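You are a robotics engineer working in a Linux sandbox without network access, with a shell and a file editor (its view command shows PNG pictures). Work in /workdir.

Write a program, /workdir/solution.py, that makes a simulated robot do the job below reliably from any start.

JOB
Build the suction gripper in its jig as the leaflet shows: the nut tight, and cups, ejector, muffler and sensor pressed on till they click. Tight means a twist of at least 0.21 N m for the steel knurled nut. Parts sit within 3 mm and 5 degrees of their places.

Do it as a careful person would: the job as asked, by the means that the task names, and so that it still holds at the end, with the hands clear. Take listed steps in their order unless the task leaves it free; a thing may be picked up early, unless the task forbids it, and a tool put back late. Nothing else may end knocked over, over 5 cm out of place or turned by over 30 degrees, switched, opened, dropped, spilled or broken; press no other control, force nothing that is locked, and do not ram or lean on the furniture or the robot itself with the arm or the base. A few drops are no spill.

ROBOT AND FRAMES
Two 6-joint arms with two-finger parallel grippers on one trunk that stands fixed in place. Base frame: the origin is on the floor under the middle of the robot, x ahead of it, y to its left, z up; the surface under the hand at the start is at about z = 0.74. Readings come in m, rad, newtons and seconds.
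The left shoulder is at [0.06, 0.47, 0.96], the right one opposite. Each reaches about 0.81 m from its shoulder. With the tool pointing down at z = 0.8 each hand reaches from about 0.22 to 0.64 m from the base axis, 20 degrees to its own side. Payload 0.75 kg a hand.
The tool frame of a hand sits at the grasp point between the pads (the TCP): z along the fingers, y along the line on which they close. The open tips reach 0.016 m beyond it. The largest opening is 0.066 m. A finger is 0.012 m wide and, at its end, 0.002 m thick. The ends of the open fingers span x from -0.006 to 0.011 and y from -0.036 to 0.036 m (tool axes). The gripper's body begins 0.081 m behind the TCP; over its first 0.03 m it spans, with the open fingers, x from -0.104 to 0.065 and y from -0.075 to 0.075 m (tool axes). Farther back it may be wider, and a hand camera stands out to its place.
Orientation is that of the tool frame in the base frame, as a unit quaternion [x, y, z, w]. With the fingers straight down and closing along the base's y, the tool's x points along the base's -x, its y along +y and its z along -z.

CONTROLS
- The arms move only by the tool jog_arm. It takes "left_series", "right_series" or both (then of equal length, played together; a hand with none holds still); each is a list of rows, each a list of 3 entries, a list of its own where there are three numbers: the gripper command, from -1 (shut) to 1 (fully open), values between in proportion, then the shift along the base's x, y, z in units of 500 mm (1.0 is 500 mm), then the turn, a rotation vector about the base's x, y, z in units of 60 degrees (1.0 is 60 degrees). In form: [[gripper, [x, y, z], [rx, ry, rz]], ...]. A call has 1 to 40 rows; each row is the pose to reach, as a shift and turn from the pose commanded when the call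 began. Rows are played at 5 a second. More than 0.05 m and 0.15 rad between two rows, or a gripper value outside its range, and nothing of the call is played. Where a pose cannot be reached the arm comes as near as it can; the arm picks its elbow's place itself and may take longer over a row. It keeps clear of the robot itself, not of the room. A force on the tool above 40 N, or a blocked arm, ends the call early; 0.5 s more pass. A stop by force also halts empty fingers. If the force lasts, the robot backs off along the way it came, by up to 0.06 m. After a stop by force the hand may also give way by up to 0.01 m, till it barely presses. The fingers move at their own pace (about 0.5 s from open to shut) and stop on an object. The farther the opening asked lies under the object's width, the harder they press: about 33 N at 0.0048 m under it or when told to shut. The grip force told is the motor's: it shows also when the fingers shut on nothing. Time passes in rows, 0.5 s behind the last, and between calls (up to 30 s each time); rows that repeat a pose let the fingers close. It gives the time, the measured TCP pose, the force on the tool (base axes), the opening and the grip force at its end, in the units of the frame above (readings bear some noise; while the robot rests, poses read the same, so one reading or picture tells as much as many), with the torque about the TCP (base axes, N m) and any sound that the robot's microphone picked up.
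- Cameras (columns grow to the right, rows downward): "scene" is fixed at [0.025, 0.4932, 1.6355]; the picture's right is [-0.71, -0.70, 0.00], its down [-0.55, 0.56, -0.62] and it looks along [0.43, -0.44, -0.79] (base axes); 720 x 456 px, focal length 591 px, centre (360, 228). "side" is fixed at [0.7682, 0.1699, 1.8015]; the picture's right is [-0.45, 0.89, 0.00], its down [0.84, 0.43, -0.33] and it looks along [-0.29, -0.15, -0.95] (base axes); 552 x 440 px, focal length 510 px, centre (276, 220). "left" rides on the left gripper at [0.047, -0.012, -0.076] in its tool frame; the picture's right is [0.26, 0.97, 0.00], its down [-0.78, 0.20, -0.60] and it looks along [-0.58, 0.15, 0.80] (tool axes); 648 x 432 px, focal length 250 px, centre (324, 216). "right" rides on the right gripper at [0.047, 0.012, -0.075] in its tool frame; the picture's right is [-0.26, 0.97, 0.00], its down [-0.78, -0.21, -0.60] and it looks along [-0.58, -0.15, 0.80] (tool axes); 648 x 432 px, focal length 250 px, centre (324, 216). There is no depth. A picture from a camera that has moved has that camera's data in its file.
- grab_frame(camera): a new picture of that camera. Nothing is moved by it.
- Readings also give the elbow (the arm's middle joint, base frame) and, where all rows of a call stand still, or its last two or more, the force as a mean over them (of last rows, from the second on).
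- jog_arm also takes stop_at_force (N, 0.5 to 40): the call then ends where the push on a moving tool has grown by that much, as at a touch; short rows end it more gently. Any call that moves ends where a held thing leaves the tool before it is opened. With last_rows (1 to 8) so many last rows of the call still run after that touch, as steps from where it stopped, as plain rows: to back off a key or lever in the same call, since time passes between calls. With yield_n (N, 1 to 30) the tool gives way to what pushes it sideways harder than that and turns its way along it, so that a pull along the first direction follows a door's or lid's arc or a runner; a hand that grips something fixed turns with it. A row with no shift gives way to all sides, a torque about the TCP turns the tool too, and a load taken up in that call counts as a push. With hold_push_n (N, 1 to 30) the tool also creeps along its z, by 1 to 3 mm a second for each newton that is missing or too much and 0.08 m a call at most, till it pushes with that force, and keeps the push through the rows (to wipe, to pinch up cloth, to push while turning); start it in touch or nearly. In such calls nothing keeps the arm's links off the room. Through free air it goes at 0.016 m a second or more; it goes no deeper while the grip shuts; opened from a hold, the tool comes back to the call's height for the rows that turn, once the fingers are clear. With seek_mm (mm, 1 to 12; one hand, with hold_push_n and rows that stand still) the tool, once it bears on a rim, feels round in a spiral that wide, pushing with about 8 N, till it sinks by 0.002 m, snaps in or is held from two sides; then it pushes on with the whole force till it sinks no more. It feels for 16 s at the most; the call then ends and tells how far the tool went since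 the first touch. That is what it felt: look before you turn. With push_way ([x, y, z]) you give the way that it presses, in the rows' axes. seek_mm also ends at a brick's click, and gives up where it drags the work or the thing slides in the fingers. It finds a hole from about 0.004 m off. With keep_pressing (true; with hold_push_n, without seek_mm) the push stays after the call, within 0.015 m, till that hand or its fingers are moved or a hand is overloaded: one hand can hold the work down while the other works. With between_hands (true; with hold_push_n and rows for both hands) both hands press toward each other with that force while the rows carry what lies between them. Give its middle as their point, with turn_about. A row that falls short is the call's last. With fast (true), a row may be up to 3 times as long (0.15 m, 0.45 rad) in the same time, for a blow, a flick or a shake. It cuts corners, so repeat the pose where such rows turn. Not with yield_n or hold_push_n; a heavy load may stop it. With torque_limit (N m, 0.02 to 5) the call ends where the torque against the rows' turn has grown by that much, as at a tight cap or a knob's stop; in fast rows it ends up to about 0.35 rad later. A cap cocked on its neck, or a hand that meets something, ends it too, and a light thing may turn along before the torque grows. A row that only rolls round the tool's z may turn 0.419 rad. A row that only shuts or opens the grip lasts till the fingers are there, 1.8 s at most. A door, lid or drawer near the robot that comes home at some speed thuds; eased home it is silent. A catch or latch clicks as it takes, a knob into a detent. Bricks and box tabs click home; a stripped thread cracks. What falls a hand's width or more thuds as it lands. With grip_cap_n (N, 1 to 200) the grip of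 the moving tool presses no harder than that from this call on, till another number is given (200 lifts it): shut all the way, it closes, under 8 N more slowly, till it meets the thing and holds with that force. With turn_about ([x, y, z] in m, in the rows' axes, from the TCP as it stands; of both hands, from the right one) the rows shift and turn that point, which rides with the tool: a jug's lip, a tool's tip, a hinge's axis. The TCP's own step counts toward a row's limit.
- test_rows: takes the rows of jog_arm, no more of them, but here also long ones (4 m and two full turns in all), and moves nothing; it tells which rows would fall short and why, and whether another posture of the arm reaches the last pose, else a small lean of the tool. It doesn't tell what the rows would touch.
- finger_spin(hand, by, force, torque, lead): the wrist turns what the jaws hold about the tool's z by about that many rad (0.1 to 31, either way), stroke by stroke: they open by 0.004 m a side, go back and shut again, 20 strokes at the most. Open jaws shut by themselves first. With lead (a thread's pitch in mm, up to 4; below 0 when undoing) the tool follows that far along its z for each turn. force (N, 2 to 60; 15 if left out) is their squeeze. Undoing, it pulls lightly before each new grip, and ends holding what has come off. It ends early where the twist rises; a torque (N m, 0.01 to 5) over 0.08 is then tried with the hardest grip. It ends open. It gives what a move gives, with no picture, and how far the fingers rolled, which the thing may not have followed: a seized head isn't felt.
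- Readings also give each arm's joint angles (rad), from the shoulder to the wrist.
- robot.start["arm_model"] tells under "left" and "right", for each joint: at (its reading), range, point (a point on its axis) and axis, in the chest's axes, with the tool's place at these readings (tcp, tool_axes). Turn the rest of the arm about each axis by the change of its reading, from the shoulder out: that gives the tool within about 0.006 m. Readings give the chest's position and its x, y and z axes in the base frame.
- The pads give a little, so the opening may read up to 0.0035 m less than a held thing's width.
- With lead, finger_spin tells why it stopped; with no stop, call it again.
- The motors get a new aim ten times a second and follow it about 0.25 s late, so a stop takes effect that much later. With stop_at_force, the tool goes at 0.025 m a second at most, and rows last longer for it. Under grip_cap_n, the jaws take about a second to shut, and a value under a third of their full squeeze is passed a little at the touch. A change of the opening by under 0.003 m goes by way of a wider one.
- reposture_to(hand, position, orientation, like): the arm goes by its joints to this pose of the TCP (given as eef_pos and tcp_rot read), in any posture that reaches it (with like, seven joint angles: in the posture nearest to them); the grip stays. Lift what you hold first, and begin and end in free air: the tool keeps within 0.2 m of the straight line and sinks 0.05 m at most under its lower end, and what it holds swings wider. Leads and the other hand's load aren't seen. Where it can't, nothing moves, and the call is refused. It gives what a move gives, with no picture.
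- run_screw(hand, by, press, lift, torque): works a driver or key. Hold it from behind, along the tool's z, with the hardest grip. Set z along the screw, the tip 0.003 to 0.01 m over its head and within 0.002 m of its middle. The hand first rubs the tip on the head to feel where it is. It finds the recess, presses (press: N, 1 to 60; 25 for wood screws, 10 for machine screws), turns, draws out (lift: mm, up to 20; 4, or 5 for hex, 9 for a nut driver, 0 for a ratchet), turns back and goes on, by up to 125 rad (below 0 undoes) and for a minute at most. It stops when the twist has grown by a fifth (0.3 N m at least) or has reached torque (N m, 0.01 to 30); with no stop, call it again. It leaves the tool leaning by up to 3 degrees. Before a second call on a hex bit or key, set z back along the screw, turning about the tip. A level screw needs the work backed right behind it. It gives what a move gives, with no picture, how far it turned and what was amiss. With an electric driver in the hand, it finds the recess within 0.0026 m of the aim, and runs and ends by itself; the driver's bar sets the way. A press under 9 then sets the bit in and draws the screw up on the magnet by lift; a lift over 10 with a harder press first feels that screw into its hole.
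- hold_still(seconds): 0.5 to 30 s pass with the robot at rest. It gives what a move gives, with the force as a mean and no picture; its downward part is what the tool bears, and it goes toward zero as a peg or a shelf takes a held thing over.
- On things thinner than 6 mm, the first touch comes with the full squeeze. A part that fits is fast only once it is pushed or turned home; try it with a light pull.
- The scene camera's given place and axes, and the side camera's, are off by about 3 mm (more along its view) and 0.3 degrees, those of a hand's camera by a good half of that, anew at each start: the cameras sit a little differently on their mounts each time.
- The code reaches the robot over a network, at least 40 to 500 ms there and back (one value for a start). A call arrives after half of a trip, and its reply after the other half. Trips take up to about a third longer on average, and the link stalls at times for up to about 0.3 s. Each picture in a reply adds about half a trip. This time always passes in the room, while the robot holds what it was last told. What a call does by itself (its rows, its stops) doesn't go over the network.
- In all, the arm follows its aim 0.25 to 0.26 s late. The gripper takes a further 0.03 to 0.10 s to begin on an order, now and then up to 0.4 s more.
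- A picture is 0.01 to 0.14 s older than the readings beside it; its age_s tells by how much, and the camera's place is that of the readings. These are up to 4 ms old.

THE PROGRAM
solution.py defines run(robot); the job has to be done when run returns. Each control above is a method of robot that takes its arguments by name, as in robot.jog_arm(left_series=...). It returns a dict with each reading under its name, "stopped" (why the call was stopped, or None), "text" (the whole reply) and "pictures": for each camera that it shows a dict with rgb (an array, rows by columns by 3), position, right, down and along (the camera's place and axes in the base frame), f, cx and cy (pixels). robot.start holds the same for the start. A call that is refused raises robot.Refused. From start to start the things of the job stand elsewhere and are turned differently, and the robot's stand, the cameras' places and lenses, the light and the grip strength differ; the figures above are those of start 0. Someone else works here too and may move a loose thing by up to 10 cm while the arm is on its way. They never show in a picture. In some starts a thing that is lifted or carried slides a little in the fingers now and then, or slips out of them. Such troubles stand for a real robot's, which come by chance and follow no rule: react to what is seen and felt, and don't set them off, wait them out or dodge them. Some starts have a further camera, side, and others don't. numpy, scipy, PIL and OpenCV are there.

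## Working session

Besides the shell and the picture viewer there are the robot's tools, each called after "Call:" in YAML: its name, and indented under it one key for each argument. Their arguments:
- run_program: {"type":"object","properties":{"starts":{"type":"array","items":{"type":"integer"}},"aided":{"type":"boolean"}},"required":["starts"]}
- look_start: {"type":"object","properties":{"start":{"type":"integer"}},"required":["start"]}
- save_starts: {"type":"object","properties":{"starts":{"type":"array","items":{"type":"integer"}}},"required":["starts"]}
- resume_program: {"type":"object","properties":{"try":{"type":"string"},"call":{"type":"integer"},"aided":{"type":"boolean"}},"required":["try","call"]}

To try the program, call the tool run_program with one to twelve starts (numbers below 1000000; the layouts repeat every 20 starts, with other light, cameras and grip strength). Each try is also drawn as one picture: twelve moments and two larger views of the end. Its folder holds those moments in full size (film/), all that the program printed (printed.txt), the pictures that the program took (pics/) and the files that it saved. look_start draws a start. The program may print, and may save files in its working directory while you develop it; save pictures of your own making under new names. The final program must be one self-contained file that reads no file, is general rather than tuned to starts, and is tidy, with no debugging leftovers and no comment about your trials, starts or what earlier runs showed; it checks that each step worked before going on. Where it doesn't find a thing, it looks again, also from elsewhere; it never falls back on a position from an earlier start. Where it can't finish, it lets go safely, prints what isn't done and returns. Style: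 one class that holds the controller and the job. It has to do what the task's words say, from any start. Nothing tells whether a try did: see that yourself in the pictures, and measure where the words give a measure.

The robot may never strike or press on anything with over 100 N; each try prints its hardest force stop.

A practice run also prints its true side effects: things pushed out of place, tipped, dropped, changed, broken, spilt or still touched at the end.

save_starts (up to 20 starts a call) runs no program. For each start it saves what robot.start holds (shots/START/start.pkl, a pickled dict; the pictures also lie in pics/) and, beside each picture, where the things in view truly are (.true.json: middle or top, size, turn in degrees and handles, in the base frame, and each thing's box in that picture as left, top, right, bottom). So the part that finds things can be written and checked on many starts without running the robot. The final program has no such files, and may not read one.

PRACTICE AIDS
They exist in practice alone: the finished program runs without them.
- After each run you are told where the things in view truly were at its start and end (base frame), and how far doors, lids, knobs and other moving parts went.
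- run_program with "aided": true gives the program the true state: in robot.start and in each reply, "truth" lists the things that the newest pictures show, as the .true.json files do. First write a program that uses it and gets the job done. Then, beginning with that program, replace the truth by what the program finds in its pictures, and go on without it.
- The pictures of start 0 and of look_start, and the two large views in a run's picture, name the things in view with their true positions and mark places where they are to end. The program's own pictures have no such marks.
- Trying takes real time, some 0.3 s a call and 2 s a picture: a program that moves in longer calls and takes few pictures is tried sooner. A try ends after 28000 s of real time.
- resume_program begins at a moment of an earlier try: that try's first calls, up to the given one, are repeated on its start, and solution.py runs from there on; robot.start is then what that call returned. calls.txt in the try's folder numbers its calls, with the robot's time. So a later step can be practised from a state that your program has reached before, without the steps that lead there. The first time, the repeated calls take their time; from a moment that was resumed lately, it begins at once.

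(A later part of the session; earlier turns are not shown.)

```bash
cd /workdir; sed -n 1,345p src/f_builder.py
```

```text
# ---------------------------------------------------------------- the job

def handling(width, grip, entries, weight=0.0, holes=((0, 0),)):
    """Where a part is held and how wide it is there, the heights above its seat at which it meets a guide (mm), its
    weight where that counts (N), and the places that have to find their guides."""
    return SimpleNamespace(width=width * MM, grip=np.array(grip) * MM, entries=np.array(entries) * MM, weight=weight,
                           holes=np.array([(x, y, 0) for x, y in holes]) * MM)


def twins(T, period, step=15 * DEG):
    """The poses that are as good as this one for a part that looks alike each period of a turn (0: at any turn)."""
    return [T @ upright((0, 0, 0), yaw) for yaw in np.arange(0, FULL_TURN - 0.01, period or step)]


def grasps_of(part):
    """Poses of the hand in a part's axes."""
    how = HANDLING[part.name]
    jaws = fingers(how.width + 0.014)
    headings = {0: [0], FULL_TURN: [0, np.pi]}.get(part.period, np.arange(0, 360, 15) * DEG)
    return [SimpleNamespace(hand=hand_pose(how.grip, heading, tilt), width=how.width, jaws=jaws)
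            for tilt in np.arange(10, 51, 4) * DEG for heading in headings]


FULL_TURN = 2 * np.pi
HANDLING = {
    "flange": handling(40, (0, 0, 27), [7.8], 1.3),
    "stem": handling(16, (0, 0, 17), [9.2]),
    "frame": handling(28, (-35, -90, 6), [41, 21], 2.7, STEM_PLACES),
    "nut": handling(31.4, (0, 0, 10), [13], 0.8),
    "ejector": handling(24, (0, 0, 16), [7]),
    "sensor": handling(25, (0, 0, 15), [7]),
    "muffler": handling(15.6, (0, 0, 19), [10]),
    "sleeve": handling(17.8, (0, 0, 13), [34]),
    "cup": handling(30, (0, 0, 23), [13]),
}
HANDOVER_COST = 4
CLICKING = ("ejector", "sensor", "muffler", "cup")
LOOKS_ALIKE = {"flange": 0, "nut": 0, "stem": 0, "sleeve": 0, "cup": 0, "muffler": 0, "holder": np.pi / 2}
SKINS = {name: skin(shape) for name, shape in SHAPES.items()}
BENCH = ((0.27, 0.76), (-0.56, 0.58))
LOOKOUTS = [(0.53, 0.02), (0.55, 0.33), (0.43, -0.2), (0.61, -0.22), (0.53, -0.38), (0.42, 0.2), (0.64, 0.2),
            (0.42, 0.45), (0.65, 0.45), (0.4, -0.4), (0.66, -0.42), (0.38, 0.0)]
FULL_OPENING = 0.066
SCATTER = np.array([0.5, 1.2, 1.8, 1.5, 1.3, 2]) * 1e-3


class GripperBuilder:
    """Steers the two arms by their cameras and builds the gripper."""

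    def __init__(self, robot):
        self.robot = robot
        self.things = []
        self.views = {}
        self.jig = None
        self.left, self.right = self.arms = [self.new_arm(side) for side in ("left", "right")]
        self.take_readings(robot.start)
        for arm in self.arms:
            arm.aim = self.aim_for(arm, arm.q)

    def new_arm(self, side):
        hand, start = body([], np.eye(4), name="hand"), self.robot.start
        return SimpleNamespace(side=side, shoulder=SHOULDERS[side] + start["chest position"], hand=hand,
                               told_mount=inverse(read_pose(start, side)) @ told_pose(start["pictures"][side]),
                               camera=body([], camera_mount(side), parent=hand), bulk=hand_body(side), load=None,
                               errors=np.zeros(len(ERROR_SPREAD)), doubt=np.diag(ERROR_SPREAD ** 2), q=None, aim=None,
                               bias=np.zeros(6), last_look=None, opening=None, jaws=FULL_OPENING, parked=False, sure=False)

    def other(self, arm):
        return self.right if arm is self.left else self.left

    # ------------------------------------------------------------ moving

    def take_readings(self, reply):
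        self.reply = reply
        for arm in self.arms:
            joints = np.delete(reply[f"{arm.side}_joint angles"], 2) * JOINT_SIGNS[arm.side]
            self.note_pose(arm, read_pose(reply, arm.side), joints)
            opening = reply[f"{arm.side}_opening"]
            if arm.opening is None or abs(opening - arm.opening) > 0.25 * MM:
                arm.opening, arm.hand.shape = opening, fingers(opening)

    def note_pose(self, arm, T, joints):
        """Merges a reading of the tool's pose with one of the joints: each is rounded, in its own way."""
        weights = np.repeat([8, 0.85], 3)
        J = slopes_of(arm_pose, joints) * weights[:, None]
        miss = twist_between(arm_pose(joints), shifted(T, -arm.shoulder)) * weights
        arm.q = joints + np.linalg.solve(J.T @ J + np.eye(6), J.T @ miss)
        arm.hand.T = true_pose(arm, arm.q)

    def jog(self, arm, aims):
        """Plays joint aims as rows. Tells whether all of them were played."""
        arm.parked = False
        steps = [arm.aim]
        for aim in aims:
            step = twist_between(arm_pose(steps[-1]), arm_pose(aim))
            count = int(max(np.linalg.norm(step[:3]) / 0.04, np.linalg.norm(step[3:]) / 0.12)) + 1
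            steps += list(np.linspace(steps[-1], aim, count + 1)[1:])
        for first in range(1, len(steps), 40):
            start, rows = arm_pose(arm.aim), []
            for T in map(arm_pose, steps[first:first + 40]):
                rows.append([float(2 * arm.jaws / FULL_OPENING - 1), ((T[:3, 3] - start[:3, 3]) / 0.5).tolist(),
                             (rotation_vector(T[:3, :3] @ start[:3, :3].T) / (60 * DEG)).tolist()])
            self.take_readings(self.robot.jog_arm(**{f"{arm.side}_series": rows}))
            arm.aim = steps[first:first + 40][-1]
            if self.reply["stopped"] or "out of reach" in self.reply["text"] or "short by" in self.reply["text"]:
                arm.aim, arm.sure = self.aim_for(arm, arm.q), False
                return False
        return True

    def set_jaws(self, arm, opening):
        arm.jaws = float(np.clip(opening, 0, FULL_OPENING))
        self.jog(arm, [arm.aim] * 3)

    def give(self, arm, q, point):
        """How far the joints yield to each newton that pulls a point of the hand down."""
        return -arm_pose(q)[2, :3] @ slopes_of(lambda q: arm_pose(q) @ pose(point), q)[:3] / STIFFNESS

    def aim_for(self, arm, q, way=0.0):
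        """The aim under which the joints rest at q, or come to it while they move one way or the other."""
        sag = sag_of(q)
        if arm.load and HANDLING[arm.load.name].weight:
            sag = sag + HANDLING[arm.load.name].weight * self.give(arm, q, arm.load.T[:3, 3])
        return q - sag - arm.bias + way * drag_of(sag)

    def relax(self, arm):
        """Takes the strain off the joints, so that they stay where they are."""
        self.jog(arm, np.linspace(arm.aim, self.aim_for(arm, arm.q), 3)[1:])

    def glide(self, arm, goal, pitch=0.02, relax=True):
        """Goes straight to a pose."""
        start, path = arm.hand.T, [arm.q]
        turn = rotation_vector(start[:3, :3].T @ goal[:3, :3])
        count = int(max(np.linalg.norm(goal[:3, 3] - start[:3, 3]) / pitch, np.linalg.norm(turn) / 0.1)) + 1
        for share in np.arange(1, count + 1) / count:
            T = shifted(start @ twist_pose(np.r_[0, 0, 0, share * turn]), share * (goal[:3, 3] - start[:3, 3]))
            path.append(joints_for(arm, T, path[-1][3]))
        return self.follow(arm, path, relax)

    def follow(self, arm, path, relax=True):
        """Goes along a path of joint angles, with each joint's aim leading it by its friction."""
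        aims, way, turned_at = [], np.zeros(6), path[0]
        for q, ahead in zip(path, path[1:] + path[-1:]):
            way = np.where(np.abs(ahead - turned_at) > 0.0005, np.sign(ahead - turned_at), way)
            turned_at = np.where(way * (ahead - turned_at) > 0, ahead, turned_at)
            aims.append(self.aim_for(arm, q, way))
        ending = np.linspace(aims[-1], self.aim_for(arm, path[-1]), 3) if relax else aims[-1:]
        whole = self.jog(arm, [(arm.aim + aims[0]) / 2, *aims, *ending])
        if whole and relax:
            arm.bias = np.clip(arm.bias + 0.35 * np.clip(arm.q - path[-1], -0.008, 0.008), -0.012, 0.012)
        return whole

    def short_step(self, arm, goal, points, upward=1.3 * MM):
        """The step of the joints that brings points of the hand to their places. Each joint that moves adds its own
        scatter, while friction holds the others still, so only those are moved that are worth it."""
        def error(q):
            T = true_pose(arm, q)
            shifts = (moved(T, points) - moved(goal, points)) / [0.5 * MM, 0.5 * MM, upward] / len(points) ** 0.5
            return np.r_[shifts.ravel(), twist_between(goal, T)[3:] / (0.9 * DEG)]

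        miss = -error(arm.q)
        J = np.array([error(arm.q + 1e-5 * step) + miss for step in np.eye(6)]).T / 1e-5
        scatter = np.c_[np.diag(SCATTER), np.linalg.pinv(slopes_of(arm_pose, arm.q))[:, :3] * 0.4 * MM]
        choices = []
        for code in range(1, 64):
            used = np.array([code >> k & 1 for k in range(6)], bool)
            step = np.zeros(6)
            step[used] = np.linalg.solve(J[:, used].T @ J[:, used] + np.eye(used.sum()) / 0.1 ** 2, J[:, used].T @ miss)
            choices.append((np.sum((miss - J @ step) ** 2) + np.sum((J[:, used] @ scatter[used]) ** 2), step))
        return min(choices, key=lambda choice: choice[0])[1]

    def nudge(self, arm, goal, points):
        return self.follow(arm, list(np.linspace(arm.q, arm.q + self.short_step(arm, goal, points), 3)))

    def reached(self, arm, goal, points, beside, above):
        offsets = moved(arm.hand.T, points) - moved(goal, points)
        return np.hypot(*offsets.T[:2]).max() < beside and np.abs(offsets[:, 2]).max() < above

    def settle(self, arm, goal, points, beside, above=1.5 * MM):
        for _ in range(4):
            if self.reached(arm, goal, points, beside, above):
                return
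            self.nudge(arm, goal, points)

    def regain_aim(self, arm):
        """Orders the arm's pose outright, in free air: rows only count from an aim, and a stop changes that."""
        aim = self.aim_for(arm, arm.q)
        T = shifted(arm_pose(aim), arm.shoulder)
        try:
            self.take_readings(self.robot.reposture_to(
                hand=arm.side, position=T[:3, 3].tolist(), like=np.insert(aim * JOINT_SIGNS[arm.side], 2, 0).tolist(),
                orientation=Rotation.from_matrix(T[:3, :3]).as_quat().tolist()))
        except self.robot.Refused:
            return
        arm.aim, arm.sure = aim, not self.reply["stopped"]

    def travel(self, arm, goal):
        """Goes to a pose, as high as it takes to pass over everything."""
        cloud = self.obstacles(arm.load)
        start = arm.hand.T
        for level in min(start[2, 3], goal[2, 3]) + np.arange(0, 0.25, 0.015):
            ends = [self.within_reach(arm, shifted(T, max(0, level - T[2, 3]) * UP)) for T in (start, goal)]
            path = np.linspace(joints_for(arm, ends[0], arm.q[3]), joints_for(arm, ends[1]), 14)
            if all(min(self.gaps(arm, true_pose(arm, q), cloud)) > 0.02 for q in path):
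                break
        if level > start[2, 3] + 2 * MM:
            self.glide(arm, ends[0], relax=False)
        if not arm.sure:
            self.regain_aim(arm)
        count = int(max(np.abs(path[-1] - path[0]) / [0.05, 0.06, 0.08, 0.12, 0.12, 0.12])) + 2
        self.follow(arm, list(np.linspace(arm.q, path[-1], count)))
        if level > goal[2, 3] + 2 * MM:
            self.glide(arm, goal)

    def within_reach(self, arm, T):
        wrist = wrist_place(from_shoulder(arm, T))
        excess = np.hypot(wrist[0], wrist[1]) - np.sqrt(0.594 ** 2 - wrist[2] ** 2)
        return shifted(T, -max(0, excess) * unit(wrist * [1, 1, 0]))

    def heading_to(self, arm, point):
        return np.arctan2(point[1] - arm.shoulder[1], point[0] - arm.shoulder[0])

    def park(self, arm):
        if not arm.parked:
            self.travel(arm, hand_pose(np.array([0.36, 0.92 * arm.shoulder[1], TABLE + 0.2]), 0, 0))
            arm.parked = True

    # ------------------------------------------------------------ planning

    def obstacles(self, *left_out):
        clouds = [moved(placed(b), SKINS[b.name]) for b in self.things if not any(rides_on(b, o) for o in left_out)]
        return np.vstack(clouds + [np.zeros((0, 3))])

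    def gaps(self, arm, T, cloud, jaws=None):
        """The room round the fingers with their load, and round the rest of the hand."""
        cloud = cloud[np.sum((cloud - moved(T, [0, 0, -0.05])) ** 2, axis=1) < 0.26 ** 2]
        tips = gap_to(jaws or arm.hand.shape, T, cloud)
        if arm.load and not jaws:
            tips = min(tips, gap_to(arm.load.shape, T @ arm.load.T, cloud))
        corners = moved(from_shoulder(arm, T), np.vstack([part.corners for part in arm.bulk]))
        platform = np.maximum(corners[:, 0] - 0.16, corners[:, 2] + 0.125).min()
        return tips, min(gap_to(arm.bulk, T, cloud), platform - 0.01)

    def strain(self, arm, T, cloud, jaws, limit=np.inf):
        """A cost of working at a pose and of coming up to it: tilt, tight reach, a straight wrist, little room."""
        poses = [backed_off(T, distance) for distance in (0, 0.02, 0.05)]
        reach = max(np.linalg.norm(wrist_place(from_shoulder(arm, there))) - 0.002 * k for k, there in enumerate(poses))
        cost = (max(0, reach - 0.5) / 0.045) ** 2 + (max(0, reach - 0.565) / 0.018) ** 2
        cost += (np.arccos(-T[2, 2]) / (40 * DEG)) ** 2
        if reach > 0.592 or cost > limit:
            return np.inf
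        joints = np.array([joints_for(arm, there) for there in poses])
        cost += (max(0, 0.35 - joints[:, 4].min()) / 0.15) ** 2 + joints[0, 3] ** 2 + 0.5 * joints[0, 5] ** 2
        if np.any(joints < JOINT_RANGE[0]) or np.any(joints > JOINT_RANGE[1]) or joints[:, 4].min() < 0.1 or cost > limit:
            return np.inf
        tips, bulk = np.min([self.gaps(arm, there, cloud, jaws) for there in poses], axis=0)
        if tips < 0.5 * MM or bulk < 2.5 * MM:
            return np.inf
        return cost + (max(0, 0.016 - bulk) / 0.005) ** 2 + (max(0, 0.004 - tips) / 0.002) ** 2

    def easiest(self, arm, poses, grasp, cloud, limit=np.inf):
        """Of some poses of a part, the one that suits a grasp best, and its cost."""
        best = (np.inf, None)
        for T in poses:
            cost = self.strain(arm, T @ grasp.hand, cloud, grasp.jaws, min(limit, best[0]))
            best = (cost, T) if cost < best[0] else best
        return best

    def plan(self, arm, part, start, goals):
        """The easiest way for an arm to take a part from a pose to one of some others."""
        cloud, best = self.obstacles(part), SimpleNamespace(cost=np.inf)
        for grasp in grasps_of(part):
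            first, here = self.easiest(arm, twins(start, part.period) if part.period == 0 else [start], grasp, cloud,
                                       best.cost)
            if first < best.cost:
                second, there = self.easiest(arm, goals, grasp, cloud, best.cost - first)
                if first + second < best.cost:
                    best = SimpleNamespace(cost=first + second, arm=arm, grasp=grasp, start=here, goal=there)
        return best

    def route(self, part, seats):
        """The first move on the easiest way to a seat: straight there, or to where the other hand can take over."""
        start = placed(part)
        best = min((self.plan(arm, part, start, seats) for arm in self.arms), key=lambda plan: plan.cost)
        best.final = True
        if best.cost > HANDOVER_COST + 2:
            spot = self.free_spot(part)
            for rest in [spot] if part.period == 0 else twins(spot, 0, 30 * DEG):
                rests = twins(rest, 0) if part.period == 0 else [rest]
                first = min((self.plan(arm, part, start, rests) for arm in self.arms), key=lambda plan: plan.cost)
                if first.cost + HANDOVER_COST < best.cost:
                    first.cost += HANDOVER_COST + min(self.plan(arm, part, rest, seats).cost for arm in self.arms)
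                    first.final = False
                    best = min(best, first, key=lambda plan: plan.cost)
        if not np.isfinite(best.cost):
            raise RuntimeError(f"no hand can bring the {part.name} to its place")
        return best

    def free_spot(self, part):
        """A place on the table that both hands reach, with room round it."""
        cloud = self.obstacles(part)
        spots = np.array([(x, y, TABLE) for x in np.arange(0.33, 0.44, 0.01) for y in np.arange(-0.1, 0.11, 0.01)])
        room = np.array([np.hypot(*(cloud - spot).T[:2]).min() for spot in spots])
        return pose(spots[np.argmax(np.minimum(room, 0.075) - 0.3 * np.hypot(spots[:, 0] - 0.38, spots[:, 1]))])

    # ------------------------------------------------------------ seeing

    def picture(self, arm):
        picture = self.robot.grab_frame(camera=arm.side)["pictures"][arm.side]
        self.note_pose(arm, told_pose(picture) @ inverse(arm.told_mount), arm.q)
        return make_view(picture, arm.camera)

    def family(self, thing):
        return [thing] + [b for b in self.things if b is not thing and rides_on(b, thing)]

    def calibrate_camera(self, arm):
        """Finds how the camera sits on the hand from where it sees the fingertips."""
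        sightings = []
        for opening in (0.036, FULL_OPENING):
            self.set_jaws(arm, opening)
            view = self.picture(arm)
            sightings.append((view, finger_edges(view, arm.hand, arm.opening)))
        arm.camera.cov = spread(2, 0.17)
        refine(sightings, [arm.camera], [arm.camera.T], (5, 5, 4, 3, 2, 1.5, 1, 0.8, 0.7, 0.7))

    def look(self, arm, *things, view=None):
        """Corrects the poses of the hand and of these things by a picture. Tells whether it shows all of them."""
        view, hand = view or self.picture(arm), arm.hand
        J = self.doubt_hand(arm)
        expected, scene = hand.T, self.things + [hand]
        for thing in things:
            thing.T = thing.prior
        anchors = [b for b in self.things if rides_on(b, self.jig) and not any(rides_on(b, t) for t in things)]
        anchored = bool(anchors) and visible_edges(view, anchors, scene).weight.sum() > 25
        if anchored and align(view, anchors, [hand], scene) < 0.35:
            hand.T, anchored = expected, False
        steady = anchored
        for thing in things:
            loose = not steady and not rides_on(thing, hand)
            before = hand.T
            align(view, self.family(thing), [thing] + [hand] * loose, scene)
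            thing.seen = self.evidence(view, thing, scene) > 0.33
            steady |= loose and thing.seen
            if not thing.seen:
```

```bash
cd /workdir; sed -n 345,650p src/f_builder.py; cat exp5.py; cat tools/devtail.py tools/pre.py tools/dims.py tools/show.py; cat /tmp/f2.py
```

```text
            if not thing.seen:
                thing.T, hand.T = thing.prior, before
        seen = [thing for thing in things if thing.seen]
        shown = (anchors if anchored else []) + [b for b in self.things if any(rides_on(b, thing) for thing in seen)]
        if shown:
            for _ in range(2):
                view.edges = visible_edges(view, shown, scene)
                cov = refine([(view, view.edges)], [hand] + seen, [expected] + [b.prior for b in seen], (1, 0.7, 0.7))
            gain = arm.doubt @ J.T @ np.linalg.inv(hand.cov)
            arm.errors = arm.errors + gain @ twist_between(expected, hand.T)
            arm.doubt = arm.doubt - gain @ (hand.cov - cov[:6, :6]) @ gain.T
            hand.T = true_pose(arm, arm.q)
        for thing in seen:
            if thing.parent is None:
                thing.prior = thing.T
        view.anchored = anchored
        self.view = view
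        return len(seen) == len(things)

    def doubt_hand(self, arm):
        """Lets what was learned at the last look fade with the way gone since, and gives the hand its covariance."""
        fade = np.ones(len(ERROR_SPREAD))
        if arm.last_look is not None:
            fade[PASSING] = np.exp(-np.linalg.norm(arm.q - arm.last_look) - 0.02)
        arm.errors, arm.last_look = arm.errors * fade, arm.q
        arm.doubt = arm.doubt * np.outer(fade, fade) + np.diag(ERROR_SPREAD ** 2 * (1 - fade ** 2))
        J = slopes_of(lambda errors: true_pose(arm, arm.q, errors), arm.errors)
        arm.hand.T, arm.hand.cov = true_pose(arm, arm.q), J @ arm.doubt @ J.T
        return J

    def evidence(self, view, thing, scene):
        """From 0 to 1, how well a picture bears out the edges and the colours of a thing where it is thought to be."""
        bodies = self.family(thing)
        edges = visible_edges(view, bodies, scene)
        if edges.weight.sum() < 3:
            return 0.0
        _, pixels, normals, _ = edge_pixels(view, edges)
        offset, strength = nearest_edges(view, edges, pixels, normals, np.full(len(pixels), 1.3))
        edges.match = strength ** 2 / (strength ** 2 + 0.035 ** 2) * np.exp(-0.5 * (offset / 0.9) ** 2)
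        colours, thing.shown = resemblance(view, bodies, scene)
        thing.marks = (support(edges)[0], colours)
        return support(edges)[0] * colours ** 0.5

    def overlook(self, arm, spot, turn=0.0, tilt=12 * DEG, distance=0.31):
        """Goes to where the camera has a spot of the table in plain view."""
        self.park(self.other(arm))
        spot = np.array([spot[0], spot[1], TABLE])
        axes = hand_pose(spot, self.heading_to(arm, spot) + turn, tilt)[:3, :3]
        eye = spot - distance * axes @ np.array([-0.29, 0, 0.957])
        arm.jaws = FULL_OPENING
        self.travel(arm, self.within_reach(arm, pose(eye - axes @ arm.camera.T[:3, 3], axes)))

    def view_of(self, spot):
        """A picture of a spot of the table; it is taken once and then kept."""
        if spot not in self.views:
            arm = self.left if spot[1] > -0.02 else self.right
            self.overlook(arm, spot)
            view = self.picture(arm)
            self.look(arm, view=view)
            view.hand = body(arm.hand.shape, arm.hand.T, arm.hand.cov)
            view.camera = body([], arm.camera.T, parent=view.hand)
            self.views[spot] = view
        return self.views[spot]

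    def match(self, view, thing, levels, area):
        """The best pose for a thing in a picture, and its merit."""
        bodies, period = self.family(thing), LOOKS_ALIKE.get(thing.name, FULL_TURN)
        known = [b for b in self.things if not rides_on(b, thing)] + [view.hand]
        rests, hand_pose_before = [pose(level * UP) for level in levels], view.hand.T
        free = [thing] + [view.hand] * (self.jig is None)
        results = [(0.0, thing.T)]
        for T in likely_poses(view, bodies, rests, period, area, covered(view, known)):
            thing.T, thing.cov = T, resting_spread(T, 5, 5 if period else 0.1)
            align(view, bodies, free, known)
            results.append((self.evidence(view, thing, known) * min(1, thing.shown + 0.3), thing.T))
            view.hand.T = hand_pose_before
        return max(results, key=lambda result: result[0])

    def find(self, thing, near, levels=(TABLE,)):
        """Searches the bench for a thing, from a point outward, till it is plainly seen."""
        best = (0.0, None)
        for spot in sorted(LOOKOUTS, key=lambda spot: np.hypot(spot[0] - near[0], spot[1] - near[1])):
            best = max(best, self.match(self.view_of(spot), thing, levels, BENCH), key=lambda result: result[0])
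            if best[0] > 0.55:
                break
        if best[0] < 0.4:
            raise RuntimeError(f"the {thing.name} was not found")
        self.leave(thing, best[1], 5)

    def leave(self, thing, T, doubt_mm):
        """Notes that a thing rests loose at a pose."""
        thing.parent, thing.T, thing.prior = None, T, T
        thing.cov = resting_spread(T, doubt_mm, doubt_mm if LOOKS_ALIKE.get(thing.name, 1) else 0.1)

    def attach(self, thing, parent, T, cov):
        thing.parent, thing.T, thing.prior, thing.cov = parent, T, T, cov

    def add(self, name, parent=None, at=(0, 0, 0)):
        thing = body(SHAPES[name], np.eye(4), name=name)
        thing.period = LOOKS_ALIKE.get(name, FULL_TURN)
        self.attach(thing, parent, pose(np.array(at) * MM), spread([0.6, 0.6, 0.15], 0.2))
        self.things.append(thing)
        return thing

    def survey(self):
        for arm in self.arms:
            self.park(arm)
            self.calibrate_camera(arm)
        self.view_of(LOOKOUTS[0])
        jig = self.add("jig")
        self.find(jig, LOOKOUTS[0])
        self.jig, self.views = jig, {}
        jig.T = upright(np.r_[jig.T[:2, 3], TABLE], yaw_of(jig.T))
        for arm in self.arms:
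            for turn, tilt, distance in ((0, 12, 0.3), (-35, 25, 0.22), (35, 25, 0.22)):
                self.overlook(arm, jig.T[:3, 3], turn * DEG, tilt * DEG, distance)
                self.look(arm)
        for name, near, level in (("frame", 3, 0.014), ("flange", 2, 0), ("holder", 4, 0), ("ejector", 2, 0),
                                  ("sensor", 4, 0), ("nut", 2, 0), ("tray", 1, 0)):
            self.view_of(LOOKOUTS[near])
            thing = self.add(name)
            if name == "holder":
                self.add("muffler", thing, (0, 0, 14))
            if name == "tray":
                for kind, x in (("stem", 60), ("sleeve", 0), ("cup", -60)):
                    for y in TRAY_COLUMNS:
                        self.add(kind, thing, (x, y, 8))
            self.find(thing, LOOKOUTS[near], (TABLE + level,))
        self.views = {}

    def named(self, name):
        return [thing for thing in self.things if thing.name == name]

    # ------------------------------------------------------------ handling

    def look_at(self, arm, part):
        """Looks at a resting part, together with what it stands in."""
        chain = [part.parent, part] if part.parent not in (None, self.jig) else [part]
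        return self.look(arm, *chain)

    def pick(self, part, plan):
        """Takes a part up. Tells whether the hand has it."""
        arm, grasp = plan.arm, plan.grasp
        self.park(self.other(arm))
        self.turn_over(part, inverse(placed(part)) @ plan.start)

        def hand():
            return placed(part) @ grasp.hand

        arm.jaws = FULL_OPENING
        self.travel(arm, backed_off(hand(), 0.075))
        if not self.look_at(arm, part):
            return False
        arm.jaws = min(FULL_OPENING, grasp.width + 0.014)
        self.glide(arm, backed_off(hand(), 0.022))
        if not self.look_at(arm, part):
            return False
        self.settle(arm, backed_off(hand(), 0.022), [GRIP_POINT], 2 * MM, 3 * MM)
        self.glide(arm, shifted(hand(), 0.5 * MM * UP), 0.005)
        self.look_at(arm, part)
        self.settle(arm, hand(), [GRIP_POINT], 1.2 * MM, 1.2 * MM)
        self.set_jaws(arm, 0)
        if abs(arm.opening - grasp.width + 0.001) > 0.004:
            self.set_jaws(arm, grasp.width + 0.014)
            self.glide(arm, backed_off(arm.hand.T, 0.05))
            return False
        part.cov = resting_spread(placed(part), 1.2, 3 if part.period == FULL_TURN else 0.1)
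        self.look_at(arm, part)
        self.attach(part, arm.hand, inverse(arm.hand.T) @ placed(part), spread(0.6, [1, 1.5, 0.7]))
        arm.load, arm.grasp = part, grasp
        self.glide(arm, shifted(arm.hand.T, 0.025 * UP), 0.008)
        return True

    def let_go(self, arm, parent, T, cov):
        part, arm.load = arm.load, None
        self.relax(arm)
        self.set_jaws(arm, arm.grasp.width + 0.012)
        self.attach(part, parent, T, cov)
        self.glide(arm, backed_off(arm.hand.T, 0.05), 0.012)

    def set_down(self, arm, goal):
        """Stands the load on the table."""
        part = arm.load
        self.travel(arm, backed_off(goal @ inverse(part.T), 0.03))
        self.look(arm, part)
        self.glide(arm, shifted(goal, 5 * MM * UP) @ inverse(part.T), 0.01)
        self.lower(arm, shifted(goal, -3 * MM * UP))
        T = upright(np.r_[placed(part)[:2, 3], goal[2, 3]], yaw_of(placed(part)))
        self.let_go(arm, None, T, resting_spread(T, 2, 2 if part.period == FULL_TURN else 0.1))
        self.look(arm, part)
        self.leave(part, part.T, 4)

    def lower(self, arm, goal, pitch=2.5 * MM):
        """Brings the load slowly down toward a pose; tells how far above that it has stayed."""
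        self.glide(arm, goal @ inverse(arm.load.T), pitch, relax=False)
        return placed(arm.load)[2, 3] - goal[2, 3]

    def height_of(self, part, seat):
        """How far the highest of a part's holes still is above its seat."""
        holes = HANDLING[part.name].holes
        return (moved(placed(part), holes) - moved(seat, holes))[:, 2].max()

    def thread(self, arm, home, guides, entry):
        """Brings the load over a rim that it meets at some height above its seat, home(). Tells whether it went in."""
        part = arm.load
        holes = HANDLING[part.name].holes
        slack, depth = 0.7 * MM + 0.004 * np.abs(holes).max(), min(entry, 7 * MM)

        def over(height):
            return shifted(home(), (entry + height) * UP) @ inverse(part.T)

        for _ in range(6):
            self.glide(arm, over(3.5 * MM), 0.005)
            for _ in range(3):
                self.look(arm, *guides, part)
                if self.reached(arm, over(3 * MM), moved(part.T, holes), slack, 1.8 * MM):
                    break
                self.settle(arm, over(3 * MM), moved(part.T, holes), 0.85 * slack)
            step = self.short_step(arm, over(-depth - 2 * MM), moved(part.T, holes), 2 * MM)
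            self.follow(arm, list(np.linspace(arm.q, arm.q + step, 7)), relax=False)
            self.look(arm, *guides, part)
            if self.height_of(part, home()) < entry - 3 * MM:
                return True
        return False

    def insert(self, arm, home, guides=()):
        """Threads the load into its guides and lowers it to its seat. Tells whether it got there."""
        entries = HANDLING[arm.load.name].entries
        self.travel(arm, backed_off(shifted(home(), entries[0] * UP) @ inverse(arm.load.T), 0.04))
        self.look(arm, *guides, arm.load)
        if not all(self.thread(arm, home, guides, entry) for entry in entries):
            return False
        return self.lower(arm, shifted(home(), -3 * MM * UP)) < 6 * MM

    def press(self, arm, forces):
        """Pushes the load straight down with these forces in turn. Tells whether it clicked."""
        give = self.give(arm, arm.q, arm.load.T[:3, 3])
        way = np.sign(give) * (np.abs(give * STIFFNESS) > 0.25)
        for force in forces:
            aim = self.aim_for(arm, arm.q, way) + force * give
            whole = self.jog(arm, [*np.linspace(arm.aim, aim, 4)[1:], aim])
            if "click" in self.reply["text"]:
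                return True
            if not whole:
                break
        return False

    def read_boss(self, arm):
        """Holds the flange up to the other hand's camera to see how its boss, hidden from above, is turned."""
        flange, viewer = arm.load, self.other(arm)
        spot = np.array([0.47, 0.08 * arm.shoulder[1], TABLE + 0.16])
        heading = self.heading_to(viewer, spot)
        axes = hand_pose(spot, heading, 34 * DEG)[:3, :3]
        eye = spot - 0.2 * np.array([np.cos(heading), np.sin(heading), 0.12])
        yaws, merits = np.arange(0, 90, 2) * DEG, 0
        for turn in np.array([0, 20, 40]) * DEG * -np.sign(arm.shoulder[1]):
            self.travel(arm, upright(spot, self.heading_to(arm, spot) + turn) @ inverse(flange.T))
            if turn == 0:
                self.travel(viewer, pose(eye - axes @ viewer.camera.T[:3, 3], axes))
            merits += boss_merits(self.picture(viewer), flange, [arm.hand, viewer.hand], yaws)
        self.park(viewer)
        merits = merits + 0.6 * (np.roll(merits, 1) + np.roll(merits, -1))
        self.turn_over(flange, upright((0, 0, 0), yaws[merits.argmax()]))
        flange.period = np.pi / 2

    def turn_over(self, part, twin):
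        """Gives a part other axes of its own, without changing where it is."""
        turn = np.kron(np.eye(2), twin[:3, :3])
        part.T, part.prior, part.cov = part.T @ twin, part.prior @ twin, turn.T @ part.cov @ turn

    def best_seat(self, arm, seats):
        """The seat that the hand can best bring its load to as it holds it now."""
        grasp = SimpleNamespace(hand=inverse(arm.load.T), jaws=arm.grasp.jaws)
        return self.easiest(arm, seats, grasp, self.obstacles(arm.load))

    def fetch(self, part, seat):
        """Gets a part into a hand that can bring it to its seat. Gives that hand, and the seat turned to suit it."""
        for _ in range(6):
            plan = self.route(part, twins(seat, part.period))
            arm = plan.arm
            if not self.pick(part, plan):
                raise RuntimeError("pick failed")
            rest = placed(part)
            if part.name == "flange" and part.period == 0:
                self.read_boss(arm)
            cost, turned_seat = self.best_seat(arm, twins(seat, part.period))
            if cost < (HANDOVER_COST + 6 if part.name == "flange" or not plan.final else np.inf):
                return arm, turned_seat
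            goals = twins(self.free_spot(part), 0) if plan.final else [plan.goal]
            self.set_down(arm, self.best_seat(arm, goals)[1] if part.name == "flange" else plan.goal)

    def fit(self, part, base, at, guides=()):
        """Puts a part on its seat, which lies at a place in the axes of another thing."""
        local = pose(np.array(at) * MM)
        arm, seat = self.fetch(part, placed(base) @ local)
        local = inverse(placed(base)) @ seat
        if not self.insert(arm, lambda: placed(base) @ local, guides):
            raise RuntimeError("insert failed")
        if part.name in CLICKING:
            self.press(arm, (5, 8, 11, 14, 17, 20, 23, 26))
        self.let_go(arm, base, local, spread([0.7, 0.7, 3], [1, 1, 2 if part.period else 0.1]))
        self.look(arm, part)
        self.attach(part, base, part.T, spread(0.5, [1, 1, 0.1]))
def job(b):
    todo=getattr(b,'todo',0)
    def step(k,f):
        if todo<=k<STOP: f(); b.todo=k+1; b.checkpoint(f'{k}')
    one=lambda n:b.named(n)[0]
    def loose(n): return [p for p in b.named(n) if not rides_on(p,b.jig)][0]
    step(0,b.survey)
    step(1,lambda:b.fit(one('flange'),b.jig,(0,0,10)))
    for k,at in enumerate(STEM_PLACES): step(2+k,lambda:b.fit(loose('stem'),b.jig,(*at,22)))
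    step(6,lambda:b.fit(one('frame'),b.jig,(0,0,43)))
    for a in b.arms: b.park(a)
STOP=99
import pickle, time, traceback, os
np.set_printoptions(linewidth=200, suppress=True, precision=2)
U6 = np.array([MM] * 3 + [DEG] * 3)
RESUME = None
LOGF = open('log.txt', 'w')
def say(*a):
    print(*a, file=LOGF, flush=True)
def overlay(view, edges, zoom=1.5):
    im = cv2.resize(np.clip(view.image * min(2.0, 110 / view.image.mean()), 0, 255).astype(np.uint8)[..., ::-1], None, fx=zoom, fy=zoom, interpolation=cv2.INTER_CUBIC)
    if edges is not None and len(edges.points):
        px = edge_pixels(view, edges)[1]; m = getattr(edges, 'match', np.zeros(len(px)))
        for p, k in zip(px, m):
            cv2.circle(im, tuple(((p + 0.5) * zoom * 16 - 8).astype(int)), 8, (0, 255, 0) if k > 0.4 else (0, 0, 255), -1, cv2.LINE_AA, 4)
    return im[::-1, ::-1]
class Spy:
    def __init__(s, robot):
        s.r = robot; s.start = robot.start; s.Refused = robot.Refused; s.n = 0; s.truth = robot.start.get('truth'); s.pic = None
    def __getattr__(s, name):
        def call(**kw):
            s.n += 1
            try: r = getattr(s.r, name)(**kw)
            except s.Refused as e:
                say(s.n, name, 'REFUSED', e); raise
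            if r.get('truth'): s.truth = r['truth']
            if name == 'grab_frame': s.pic = list(r['pictures'].values())[0]
            else:
                odd = [l for l in r['text'].split('\n') if not l.startswith(('left_', 'right_', 'chest', 'clock', 'left joints', 'right joints', 'truth'))]
                if odd or r['stopped']: say('   #', s.n, name, r['stopped'], odd)
            return r
        return call
class Dev(GripperBuilder):
    def __init__(s, robot):
        s.moves = []; s.looks = []
        if RESUME:
            st = pickle.load(open(RESUME, 'rb')); s.__dict__.update(st['state']); s.robot = Spy(robot); s.robot.n = st['n']; s.moves = []; s.looks = []
        else: super().__init__(Spy(robot))
    def state(s): return {k: v for k, v in s.__dict__.items() if k not in ('robot', 'moves', 'looks', 'view', 'reply', 'views')} | dict(views={})
    def checkpoint(s, tag):
        s.take_readings(s.robot.hold_still(seconds=0.5))
        pickle.dump(dict(state=s.state(), n=s.robot.n), open(f'cp_{s.robot.n}.pkl', 'wb')); say('=== checkpoint', tag, s.robot.n, 'clock', s.reply['clock'], 'cpu', round(time.process_time()))
    def rec(s, kind, arm, q0, extra):
        s.moves.append((s.robot.n, kind, arm.side, q0, arm.q.copy(), arm.aim.copy(), extra, s.reply.get(arm.side + '_force'), s.reply.get(arm.side + '_moment'), arm.load.name if arm.load else None, s.reply['clock']))
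    def jog(s, arm, aims):
        q0, a0 = arm.q, arm.aim; ok = super().jog(arm, aims); s.rec('jog', arm, q0, np.array([a0] + list(aims))); return ok
    def travel(s, arm, goal):
        super().travel(arm, goal); say(s.robot.n, 'travel', arm.side, 'tcp', arm.hand.T[:3, 3] * 1e3, 'q', arm.q, 'miss', (arm.hand.T[:3, 3] - goal[:3, 3]) * 1e3, 't', s.reply['clock'])
    def glide(s, arm, goal, *a, **k):
        d = goal[:3, 3] - arm.hand.T[:3, 3]; ok = super().glide(arm, goal, *a, **k)
        say(s.robot.n, 'glide', arm.side, 'by', d * 1e3, 'miss', (arm.hand.T[:3, 3] - goal[:3, 3]) * 1e3, 'qerr', ((arm.q - joints_for(arm, goal, arm.q[3])) * 1e3).round(0), 'F', s.reply[arm.side + '_force']); return ok
    def nudge(s, arm, goal, point):
        m = lambda: np.r_[(moved(arm.hand.T, point) - moved(goal, point)).mean(0) * 1e3, (rotation_vector(arm.hand.T[:3, :3] @ goal[:3, :3].T) / DEG)[:3 * (len(point) > 1)]]
        a, q0 = m(), arm.q; ok = super().nudge(arm, goal, point)
        say(s.robot.n, 'nudge', a, '->', m(), 'want', ((arm.aim - s.aim_for(arm, q0)) * 1e3).round(0), 'got', ((arm.q - q0) * 1e3).round(0)); return ok
    def height_of(s, part, seat):
        h = super().height_of(part, seat); say('      height', round(h * 1e3, 1), 'off', twist_between(seat, placed(part)) / U6, 'bias', [a.bias * 1e3 for a in s.arms if a.load is part]); return h
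    def set_jaws(s, arm, o):
        super().set_jaws(arm, o); say(s.robot.n, 'jaws', round(o * 1e3, 1), '->', round(arm.opening * 1e3, 1), 'force', s.reply[arm.side + '_grasp_force'])
    def calibrate_camera(s, arm):
        super().calibrate_camera(arm); say('mount', arm.side, (arm.camera.T[:3, 3] - camera_mount(arm.side)[:3, 3]) * 1e3)
    def true_of(s, thing):
        T = placed(thing); best = None
        for t in s.robot.truth or []:
            if t['name'].split()[-1] == thing.name:
                c = moved(T, [-.006 * (thing.name == 'ejector'), 0, t['size'][2] / 2 - .01 * (thing.name == 'muffler')]); d = np.array(t['centre']) - c
                if best is None or np.linalg.norm(d) < np.linalg.norm(best[0]): best = (d, t)
        return '' if best is None else f"true {np.array(best[1]['centre']) * 1e3} yaw {best[1]['yaw'] + 90} tilt {best[1]['tilt']} d {best[0] * 1e3}"
    def look(s, arm, *things, view=None):
        view = view or s.picture(arm); T0 = arm.hand.T; pri = [t.prior for t in things]
        pre = pickle.dumps(dict(state=s.state(), side=arm.side, things=[[k for k, b in enumerate(s.things) if b is t][0] for t in things], pic=s.robot.pic)) if KEEP else None
        if pre: open(f'pre_{s.robot.n}.pkl', 'wb').write(pre)
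        ok = super().look(arm, *things, view=view); e = getattr(view, 'edges', None)
        say(s.robot.n, 'look', arm.side, 'anch' if view.anchored else '', 'hand', twist_between(T0, arm.hand.T) / U6, 'sup %.2f' % support(e)[0] if e is not None and hasattr(e, 'match') else '')
        for t, p in zip(things, pri):
            say('      ', t.name, 'ok' if t.seen else 'NOT SEEN', np.array(getattr(t, 'marks', 0)), 'v%.1f' % getattr(t, 'shown', 0), 'moved', twist_between(p, t.T) / U6, 'at', placed(t)[:3, 3] * 1e3, s.true_of(t))
        s.looks.append((s.robot.n, arm.side, arm.q.copy(), arm.hand.T.copy(), view.anchored, arm.load.name if arm.load else None))
        cv2.imwrite(f'o_{s.robot.n:04d}.jpg', overlay(view, e), [1, 88]); return ok
    def match(s, view, thing, *a):
        r = super().match(view, thing, *a); say(s.robot.n, 'match', thing.name, round(r[0], 2), r[1][:3, 3] * 1e3, round(yaw_of(r[1]) / DEG)); return r
    def route(s, part, *a):
        t = time.process_time(); p = super().route(part, *a); H = [T @ p.grasp.hand for T in (p.start, p.goal)]
        say('route', p.arm.side, part.name, round(p.cost, 1), 'final' if p.final else 'relay', 'tilt', np.array([np.arccos(-h[2, 2]) for h in H]) / DEG, 'heading', np.array([np.arctan2(-h[0, 1], h[1, 1]) for h in H]) / DEG, 'to', p.goal[:3, 3] * 1e3, 'cpu', round(time.process_time() - t, 1)); return p
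    def press(s, arm, forces):
        for f in forces:
            ok = super().press(arm, [f]); say(s.robot.n, 'press', f, ok, 'part', placed(arm.load)[:3, 3] * 1e3, 'F', s.reply[arm.side + '_force'], 'open', arm.opening * 1e3)
            if ok or s.reply['stopped']: return ok
        return False
    def read_boss(s, arm):
        super().read_boss(arm); say('boss yaw in jig', (yaw_of(placed(arm.load)) - yaw_of(s.jig.T)) / DEG % 90, s.true_of(arm.load))
KEEP = True
def run(robot):
    b = Dev(robot)
    try: job(b)
    except Exception: say(traceback.format_exc()); print(traceback.format_exc()[-200:])
    pickle.dump(dict(moves=b.moves, looks=b.looks), open('rec.pkl', 'wb'))
    say('end', b.robot.n, 'cpu', round(time.process_time())); print('calls', b.robot.n)
exec(open('/workdir/tools/dev.py').read())
exec(compile(open('/workdir/src/f_builder.py').read(),'f','exec'))
U6 = np.array([MM] * 3 + [DEG] * 3)
def load(run,n,reshape=True):
    "builder, arm, things, view as they were just before look n"
    p=pickle.load(open(f'/workdir/runs/{run}/pre_{n}.pkl','rb'))
    b=GripperBuilder.__new__(GripperBuilder); b.__dict__.update(p['state'])
    if reshape:
        for t in b.things: t.shape=SHAPES[t.name]
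    arm=getattr(b,p['side']); return b,arm,[b.things[k] for k in p['things']],make_view(p['pic'],arm.camera)
def raw(view,centre,w,h,zoom):
    x0=int(np.clip(centre[0]-w/2,0,view.image.shape[1]-w));y0=int(np.clip(centre[1]-h/2,0,view.image.shape[0]-h))
    im=view.image[y0:y0+h,x0:x0+w]; im=np.clip(im*min(2.5,115/im.mean()),0,255).astype(np.uint8)[::-1,::-1,::-1]
    return cv2.resize(im,None,fx=zoom,fy=zoom,interpolation=cv2.INTER_CUBIC)
exec(open('/workdir/tools/pre.py').read())
_src=open('/workdir/tools/dimfit.py').read(); exec(_src[_src.index('def dimfit'):])
def part_views(items,name,pick=None):
    "views in which the part stands at the origin; the hand is free"
    out=[]
    for run,n in items:
        b,arm,th,view=load(run,n); part=[t for t in th if t.name==name] or ([pick(b)] if pick else b.named(name)); part=part[0]
        if part in th: 
            b.look(arm,*th,view=view)
        else: b.look(arm,*th,view=view)
        I=inverse(placed(part)); O=pose((0,0,1.0))
        hand=body(arm.hand.shape,O@I@arm.hand.T,spread(4,3)); view.camera=body([],arm.camera.T,parent=hand); view.hand=hand; view.T0=hand.T.copy(); view.tag=f'{run[4:]} {n}'
        view.others=[body(t.shape,O@I@placed(t),name=t.name) for t in b.things if t is not part]
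        out.append(view)
    return out
def realign(views,thing,cov=None):
    for v in views:
        T0=thing.T; thing.cov=spread(3,3) if cov is None else cov
        align(v,[thing],[thing],[v.hand]+v.others,count=8)
        v.hand.T=T0@inverse(thing.T)@v.hand.T; v.T0=v.hand.T.copy(); thing.T=T0
def sheet(views,thing,z=0.025,w=150,h=170,zoom=2.5,cols=4):
    ims=[overlay(v,v.e,zoom,(project(v,moved(thing.T,[0,0,z]))[0],w,h)) for v in views]
    cv2.imwrite('/workdir/v/a.png',mont(ims,cols,[v.tag+' %.2f'%support(v.e)[0] for v in views]))
import sys,cv2,numpy as np
sys.path.insert(0,'/workdir/tools')
from mont import mont
# show.py run n1 n2 ... [crop=x0,y0,x1,y1] [cols=2] [zoom=1]
opt=dict(a.split('=') for a in sys.argv[1:] if '=' in a); ims=[];labs=[]; run=None
for a in sys.argv[1:]:
    if '=' in a: continue
    if not a.isdigit(): run=a; continue
    im=cv2.imread(f'/workdir/runs/{run}/o_{int(a):04d}.jpg')
    if 'crop' in opt: x0,y0,x1,y1=map(int,opt['crop'].split(',')); im=im[y0:y1,x0:x1]
    z=float(opt.get('zoom',1)); im=cv2.resize(im,None,fx=z,fy=z,interpolation=cv2.INTER_CUBIC if z>1 else cv2.INTER_AREA)
    ims.append(im); labs.append(run[4:]+' '+a)
cv2.imwrite('/workdir/v/a.png',mont(ims,int(opt.get('cols',2)),labs))
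exec(open('/workdir/tools/dims.py').read())
items=[('021_start3',n) for n in (42,45,51,62,69)]+[('021_start12',n) for n in (43,48,59,66)]+[('016_start12',n) for n in (43,49,70)]
import os
items=[i for i in items if os.path.exists(f'runs/{i[0]}/pre_{i[1]}.pkl')]
V=part_views(items,'flange')
def fl(P): return turned([(P['z0'],28),(P['z1']-P['c1'],28),(P['z1'],28-P['c1']),(P['z1'],P['r']),(P['z2']-P['c2'],P['r']),(P['z2'],P['r']-P['c2'])],'alloy')+turned([(P['z2'],P['rs']),(P['z3'],P['rs']),(P['z3'],P['rt']),(54,P['rt'])],'steel')
P=dict(z0=6,z1=18,c1=1.1,r=20,z2=32,c2=1,rs=4.7,z3=52,rt=3.9)
t=body(fl(P),pose((0,0,1.0)),name='flange')
for k in range(2):
    realign(V,t); P=dimfit({'flange':fl},P,V,{'f':t},[],its=8)
sheet(V,t)
```

```bash
cd /workdir; cat tools/dimfit.py | sed -n 1,60p; sed -i 's/P=dict(z0=6,z1=18,c1=1.1,r=20,z2=32,c2=1,rs=4.7,z3=52,rt=3.9)/P=dict(z0=9,z1=20,c1=1.0,r=20,z2=34,c2=1,rs=4.7,z3=52.5,rt=3.9)/' /tmp/f2.py; time python3 /tmp/f2.py; cat shots/0/pics/000_scene.true.json 2>/dev/null | head -c 2500
```

```text
exec(open('/workdir/tools/dev.py').read())
MOUNT={}
def mount(h,start=0):
    if h not in MOUNT:
        Ts=[]
        for s in range(20):
            S=pickle.load(open(f'/workdir/shots/{s}/start.pkl','rb'))
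            Ts.append(inverse(pose(S[h+'_eef_pos'],Rotation.from_quat(S[h+'_tcp_rot']).as_matrix()))@cam_pose(S['pictures'][h]))
        Ts=np.array(Ts); MOUNT[h]=pose(Ts[:,:3,3].mean(0),Rotation.from_matrix(Ts[:,:3,:3]).mean().as_matrix()); MOUNT[h+'sd']=Ts[:,:3,3].std(0)
    return MOUNT[h]
def hand_view(l,cov=None):
    h=l['cam']; M=mount(h)
    hand=body(fingers(l[h+'_opening']),cam_pose(l['pic'])@inverse(M),spread(6,2.5) if cov is None else cov)
    cam=body([],M,None,hand); v=make_view(l['pic'],cam); v.hand=hand; v.T0=hand.T.copy(); v.l=l
    return v
def dimfit(builders,P,views,things,free_things,fixed=(),its=6,sig=2.0,doubts=(1.2,1.0,0.8,0.7,0.7,0.7,0.7,0.7,0.7),others=()):
    """builders: name->func(P); things: name->body; views have .hand free"""
    names=[k for k in P if k not in fixed]; P0=dict(P); pri=[b.T.copy() for b in free_things]
    def raw(v,PP,shapes):
        eye=placed(v.camera)[:3,3]; out=[]
        for n,t in things.items():
            le=moved(inverse(placed(t)),eye)
            for part in shapes[n]:
                out.append(part.points)
                if part.lathe is not None: out.append(outline(part.lathe,le)[0])
        return out
    for it in range(its):
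        shapes={n:builders[t.name](P) for n,t in things.items()}
        for n,t in things.items(): t.shape=shapes[n]
        var={}
        for k in names:
            Q=dict(P);Q[k]+=1e-3; cache={t.name:None for t in things.values()}; cache={n:builders[n](Q) for n in cache}; var[k]={n:cache[t.name] for n,t in things.items()}
        nv=len(views);nf=len(free_things);N=len(names)+6*nv+6*nf
        H=np.zeros((N,N));g=np.zeros(N)
        for i,k in enumerate(names): H[i,i]+=1/sig**2; g[i]+=(P0[k]-P[k])/sig**2
        for j,(b,T) in enumerate(list(zip([v.hand for v in views],[v.T0 for v in views]))+list(zip(free_things,pri))):
            s=slice(len(names)+6*j,len(names)+6*j+6); I=prior_information([b]); H[s,s]+=I; g[s]+=I@twist_between(b.T,T)
        for j,v in enumerate(views):
            B=list(things.values()); e=visible_edges(v,B,[v.hand]+list(others)+getattr(v,"others",[])); v.e=e
            if len(e.points)==0: continue
            base=raw(v,P,shapes); allp=np.vstack(base)
            own=np.concatenate([np.full(sum(len(p.points)+(len(outline(p.lathe,moved(inverse(placed(t)),placed(v.camera)[:3,3]))[0]) if p.lathe is not None else 0) for p in t.shape),k) for k,t in enumerate(B)])
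            from scipy.spatial import cKDTree
            idx=cKDTree(np.c_[allp,own]).query(np.c_[e.points,e.owner])[1]
            pts,px,nm,_=edge_pixels(v,e); d=doubts[it]
            off,st=nearest_edges(v,e,px,nm,np.full(len(px),d+0.6)); clear=st**2/(st**2+0.035**2)
            w=e.weight*clear/(1+(off/d)**2); e.match=clear*np.exp(-0.5*(off/0.9)**2); e.offset=off
            J=np.zeros((len(px),N)); Jp=np.einsum('nk,nkj->nj',nm,pixel_jacobian(v,e,pts,[v.hand]+free_things))
            J[:,len(names)+6*j:len(names)+6*j+6]=Jp[:,:6]; J[:,len(names)+6*nv:]=Jp[:,6:]
            for i,k in enumerate(names):
                alt=raw(v,P,var[k]); dp=np.vstack([(a-b if a.shape==b.shape else b*0) for a,b in zip(alt,base)])[idx]
                e2=SimpleNamespace(**vars(e)); e2.points=e.points+dp
                J[:,i]=np.sum((edge_pixels(v,e2)[1]-px)*nm,1)/1e-3
            H+=J.T@(J*w[:,None]); g+=J.T@(w*off)
        x=np.linalg.solve(H,g); sd=np.sqrt(np.diag(np.linalg.inv(H)))
        for i,k in enumerate(names): P[k]+=x[i]
        for j,b in enumerate([v.hand for v in views]+free_things): b.T=b.T@twist_pose(x[len(names)+6*j:len(names)+6*j+6])
    print(' '.join(f'{k}={P[k]:.2f}({sd[i]:.2f})' for i,k in enumerate(names)))
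    for n,t in things.items(): t.shape=builders[t.name](P)
    return P
z0=9.24(0.08) z1=20.02(0.06) c1=1.03(0.03) r=20.01(0.03) z2=34.06(0.06) c2=1.01(0.04) rs=4.73(0.02) z3=52.30(0.12) rt=4.02(0.06)
z0=9.21(0.08) z1=19.99(0.06) c1=1.03(0.03) r=19.99(0.03) z2=34.03(0.05) c2=1.01(0.03) rs=4.73(0.02) z3=52.33(0.12) rt=4.03(0.06)
{"time_s": 0.0, "things": [{"name": "round tool flange", "centre": [0.415, -0.173, 0.767], "size": [0.056, 0.056, 0.054], "yaw": -69.0, "tilt": 0, "foot_top_z": [0.74, 0.794], "box": [448, 189, 478, 217]}, {"name": "orange gripper frame", "centre": [0.606, -0.197, 0.761], "size": [0.208, 0.122, 0.015], "yaw": -93.0, "tilt": 0, "foot_top_z": [0.754, 0.769], "box": [353, 115, 448, 189]}, {"name": "steel cup stem", "centre": [0.594, 0.439, 0.779], "size": [0.016, 0.016, 0.062], "yaw": -90.0, "tilt": 0, "foot_top_z": [0.748, 0.81], "box": [128, 331, 146, 354]}, {"name": "red spring sleeve", "centre": [0.534, 0.439, 0.758], "size": [0.018, 0.017, 0.02], "yaw": -90.0, "tilt": 0, "foot_top_z": [0.748, 0.768], "box": [154, 364, 168, 380]}, {"name": "steel cup stem", "centre": [0.595, 0.384, 0.779], "size": [0.016, 0.016, 0.062], "yaw": -90.0, "tilt": 0, "foot_top_z": [0.748, 0.81], "box": [158, 309, 174, 332]}, {"name": "red spring sleeve", "centre": [0.535, 0.384, 0.758], "size": [0.018, 0.017, 0.02], "yaw": -90.0, "tilt": 0, "foot_top_z": [0.748, 0.768], "box": [183, 342, 197, 357]}, {"name": "steel cup stem", "centre": [0.595, 0.329, 0.779], "size": [0.016, 0.016, 0.062], "yaw": -90.0, "tilt": 0, "foot_top_z": [0.748, 0.81], "box": [186, 288, 201, 312]}, {"name": "red spring sleeve", "centre": [0.535, 0.329, 0.758], "size": [0.018, 0.017, 0.02], "yaw": -90.0, "tilt": 0, "foot_top_z": [0.748, 0.768], "box": [210, 320, 223, 335]}, {"name": "steel cup stem",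 "centre": [0.596, 0.274, 0.779], "size": [0.016, 0.016, 0.062], "yaw": -90.0, "tilt": 0, "foot_top_z": [0.748, 0.81], "box": [213, 269, 227, 292]}, {"name": "red spring sleeve", "centre": [0.536, 0.274, 0.758], "size": [0.018, 0.017, 0.02], "yaw": -90.0, "tilt": 0, "foot_top_z": [0.748, 0.768], "box": [237, 300, 249, 315]}, {"name": "blue suction cup", "centre": [0.474, 0.438, 0.764], "size": [0.031, 0.031, 0.032], "yaw": -90.0, "tilt": 0, "foot_top_z": [0.748, 0.78], "box": [169, 382, 191, 405]}, {"name": "blue suction cup", "centre": [0.475, 0.383, 0.764], "size": [0.031, 0.031, 0.032], "yaw": -90.0, "tilt": 0, "foot_top_z": [0.748, 0.78], "box": [199, 358, 220, 381]}, {"name": "blue suction cup", "centre": [0.475, 0.328, 0.764], "size": [0.031, 0.031, 0.032], "yaw": -90.0, "tilt": 0, "foot_top_z": [0.748, 0.78], "box": [227, 335, 247, 358]}, {"name": "blue suction cup", "centre": [0.476, 0.273, 0.764], "size": [0.031, 0.031, 0.032], "yaw": -90.0, "tilt": 0, "foot_top_z": [0.748, 0.78], "box": [254, 314, 273
real	0m14.304s
user	0m18.630s
sys	0m0.580s
```

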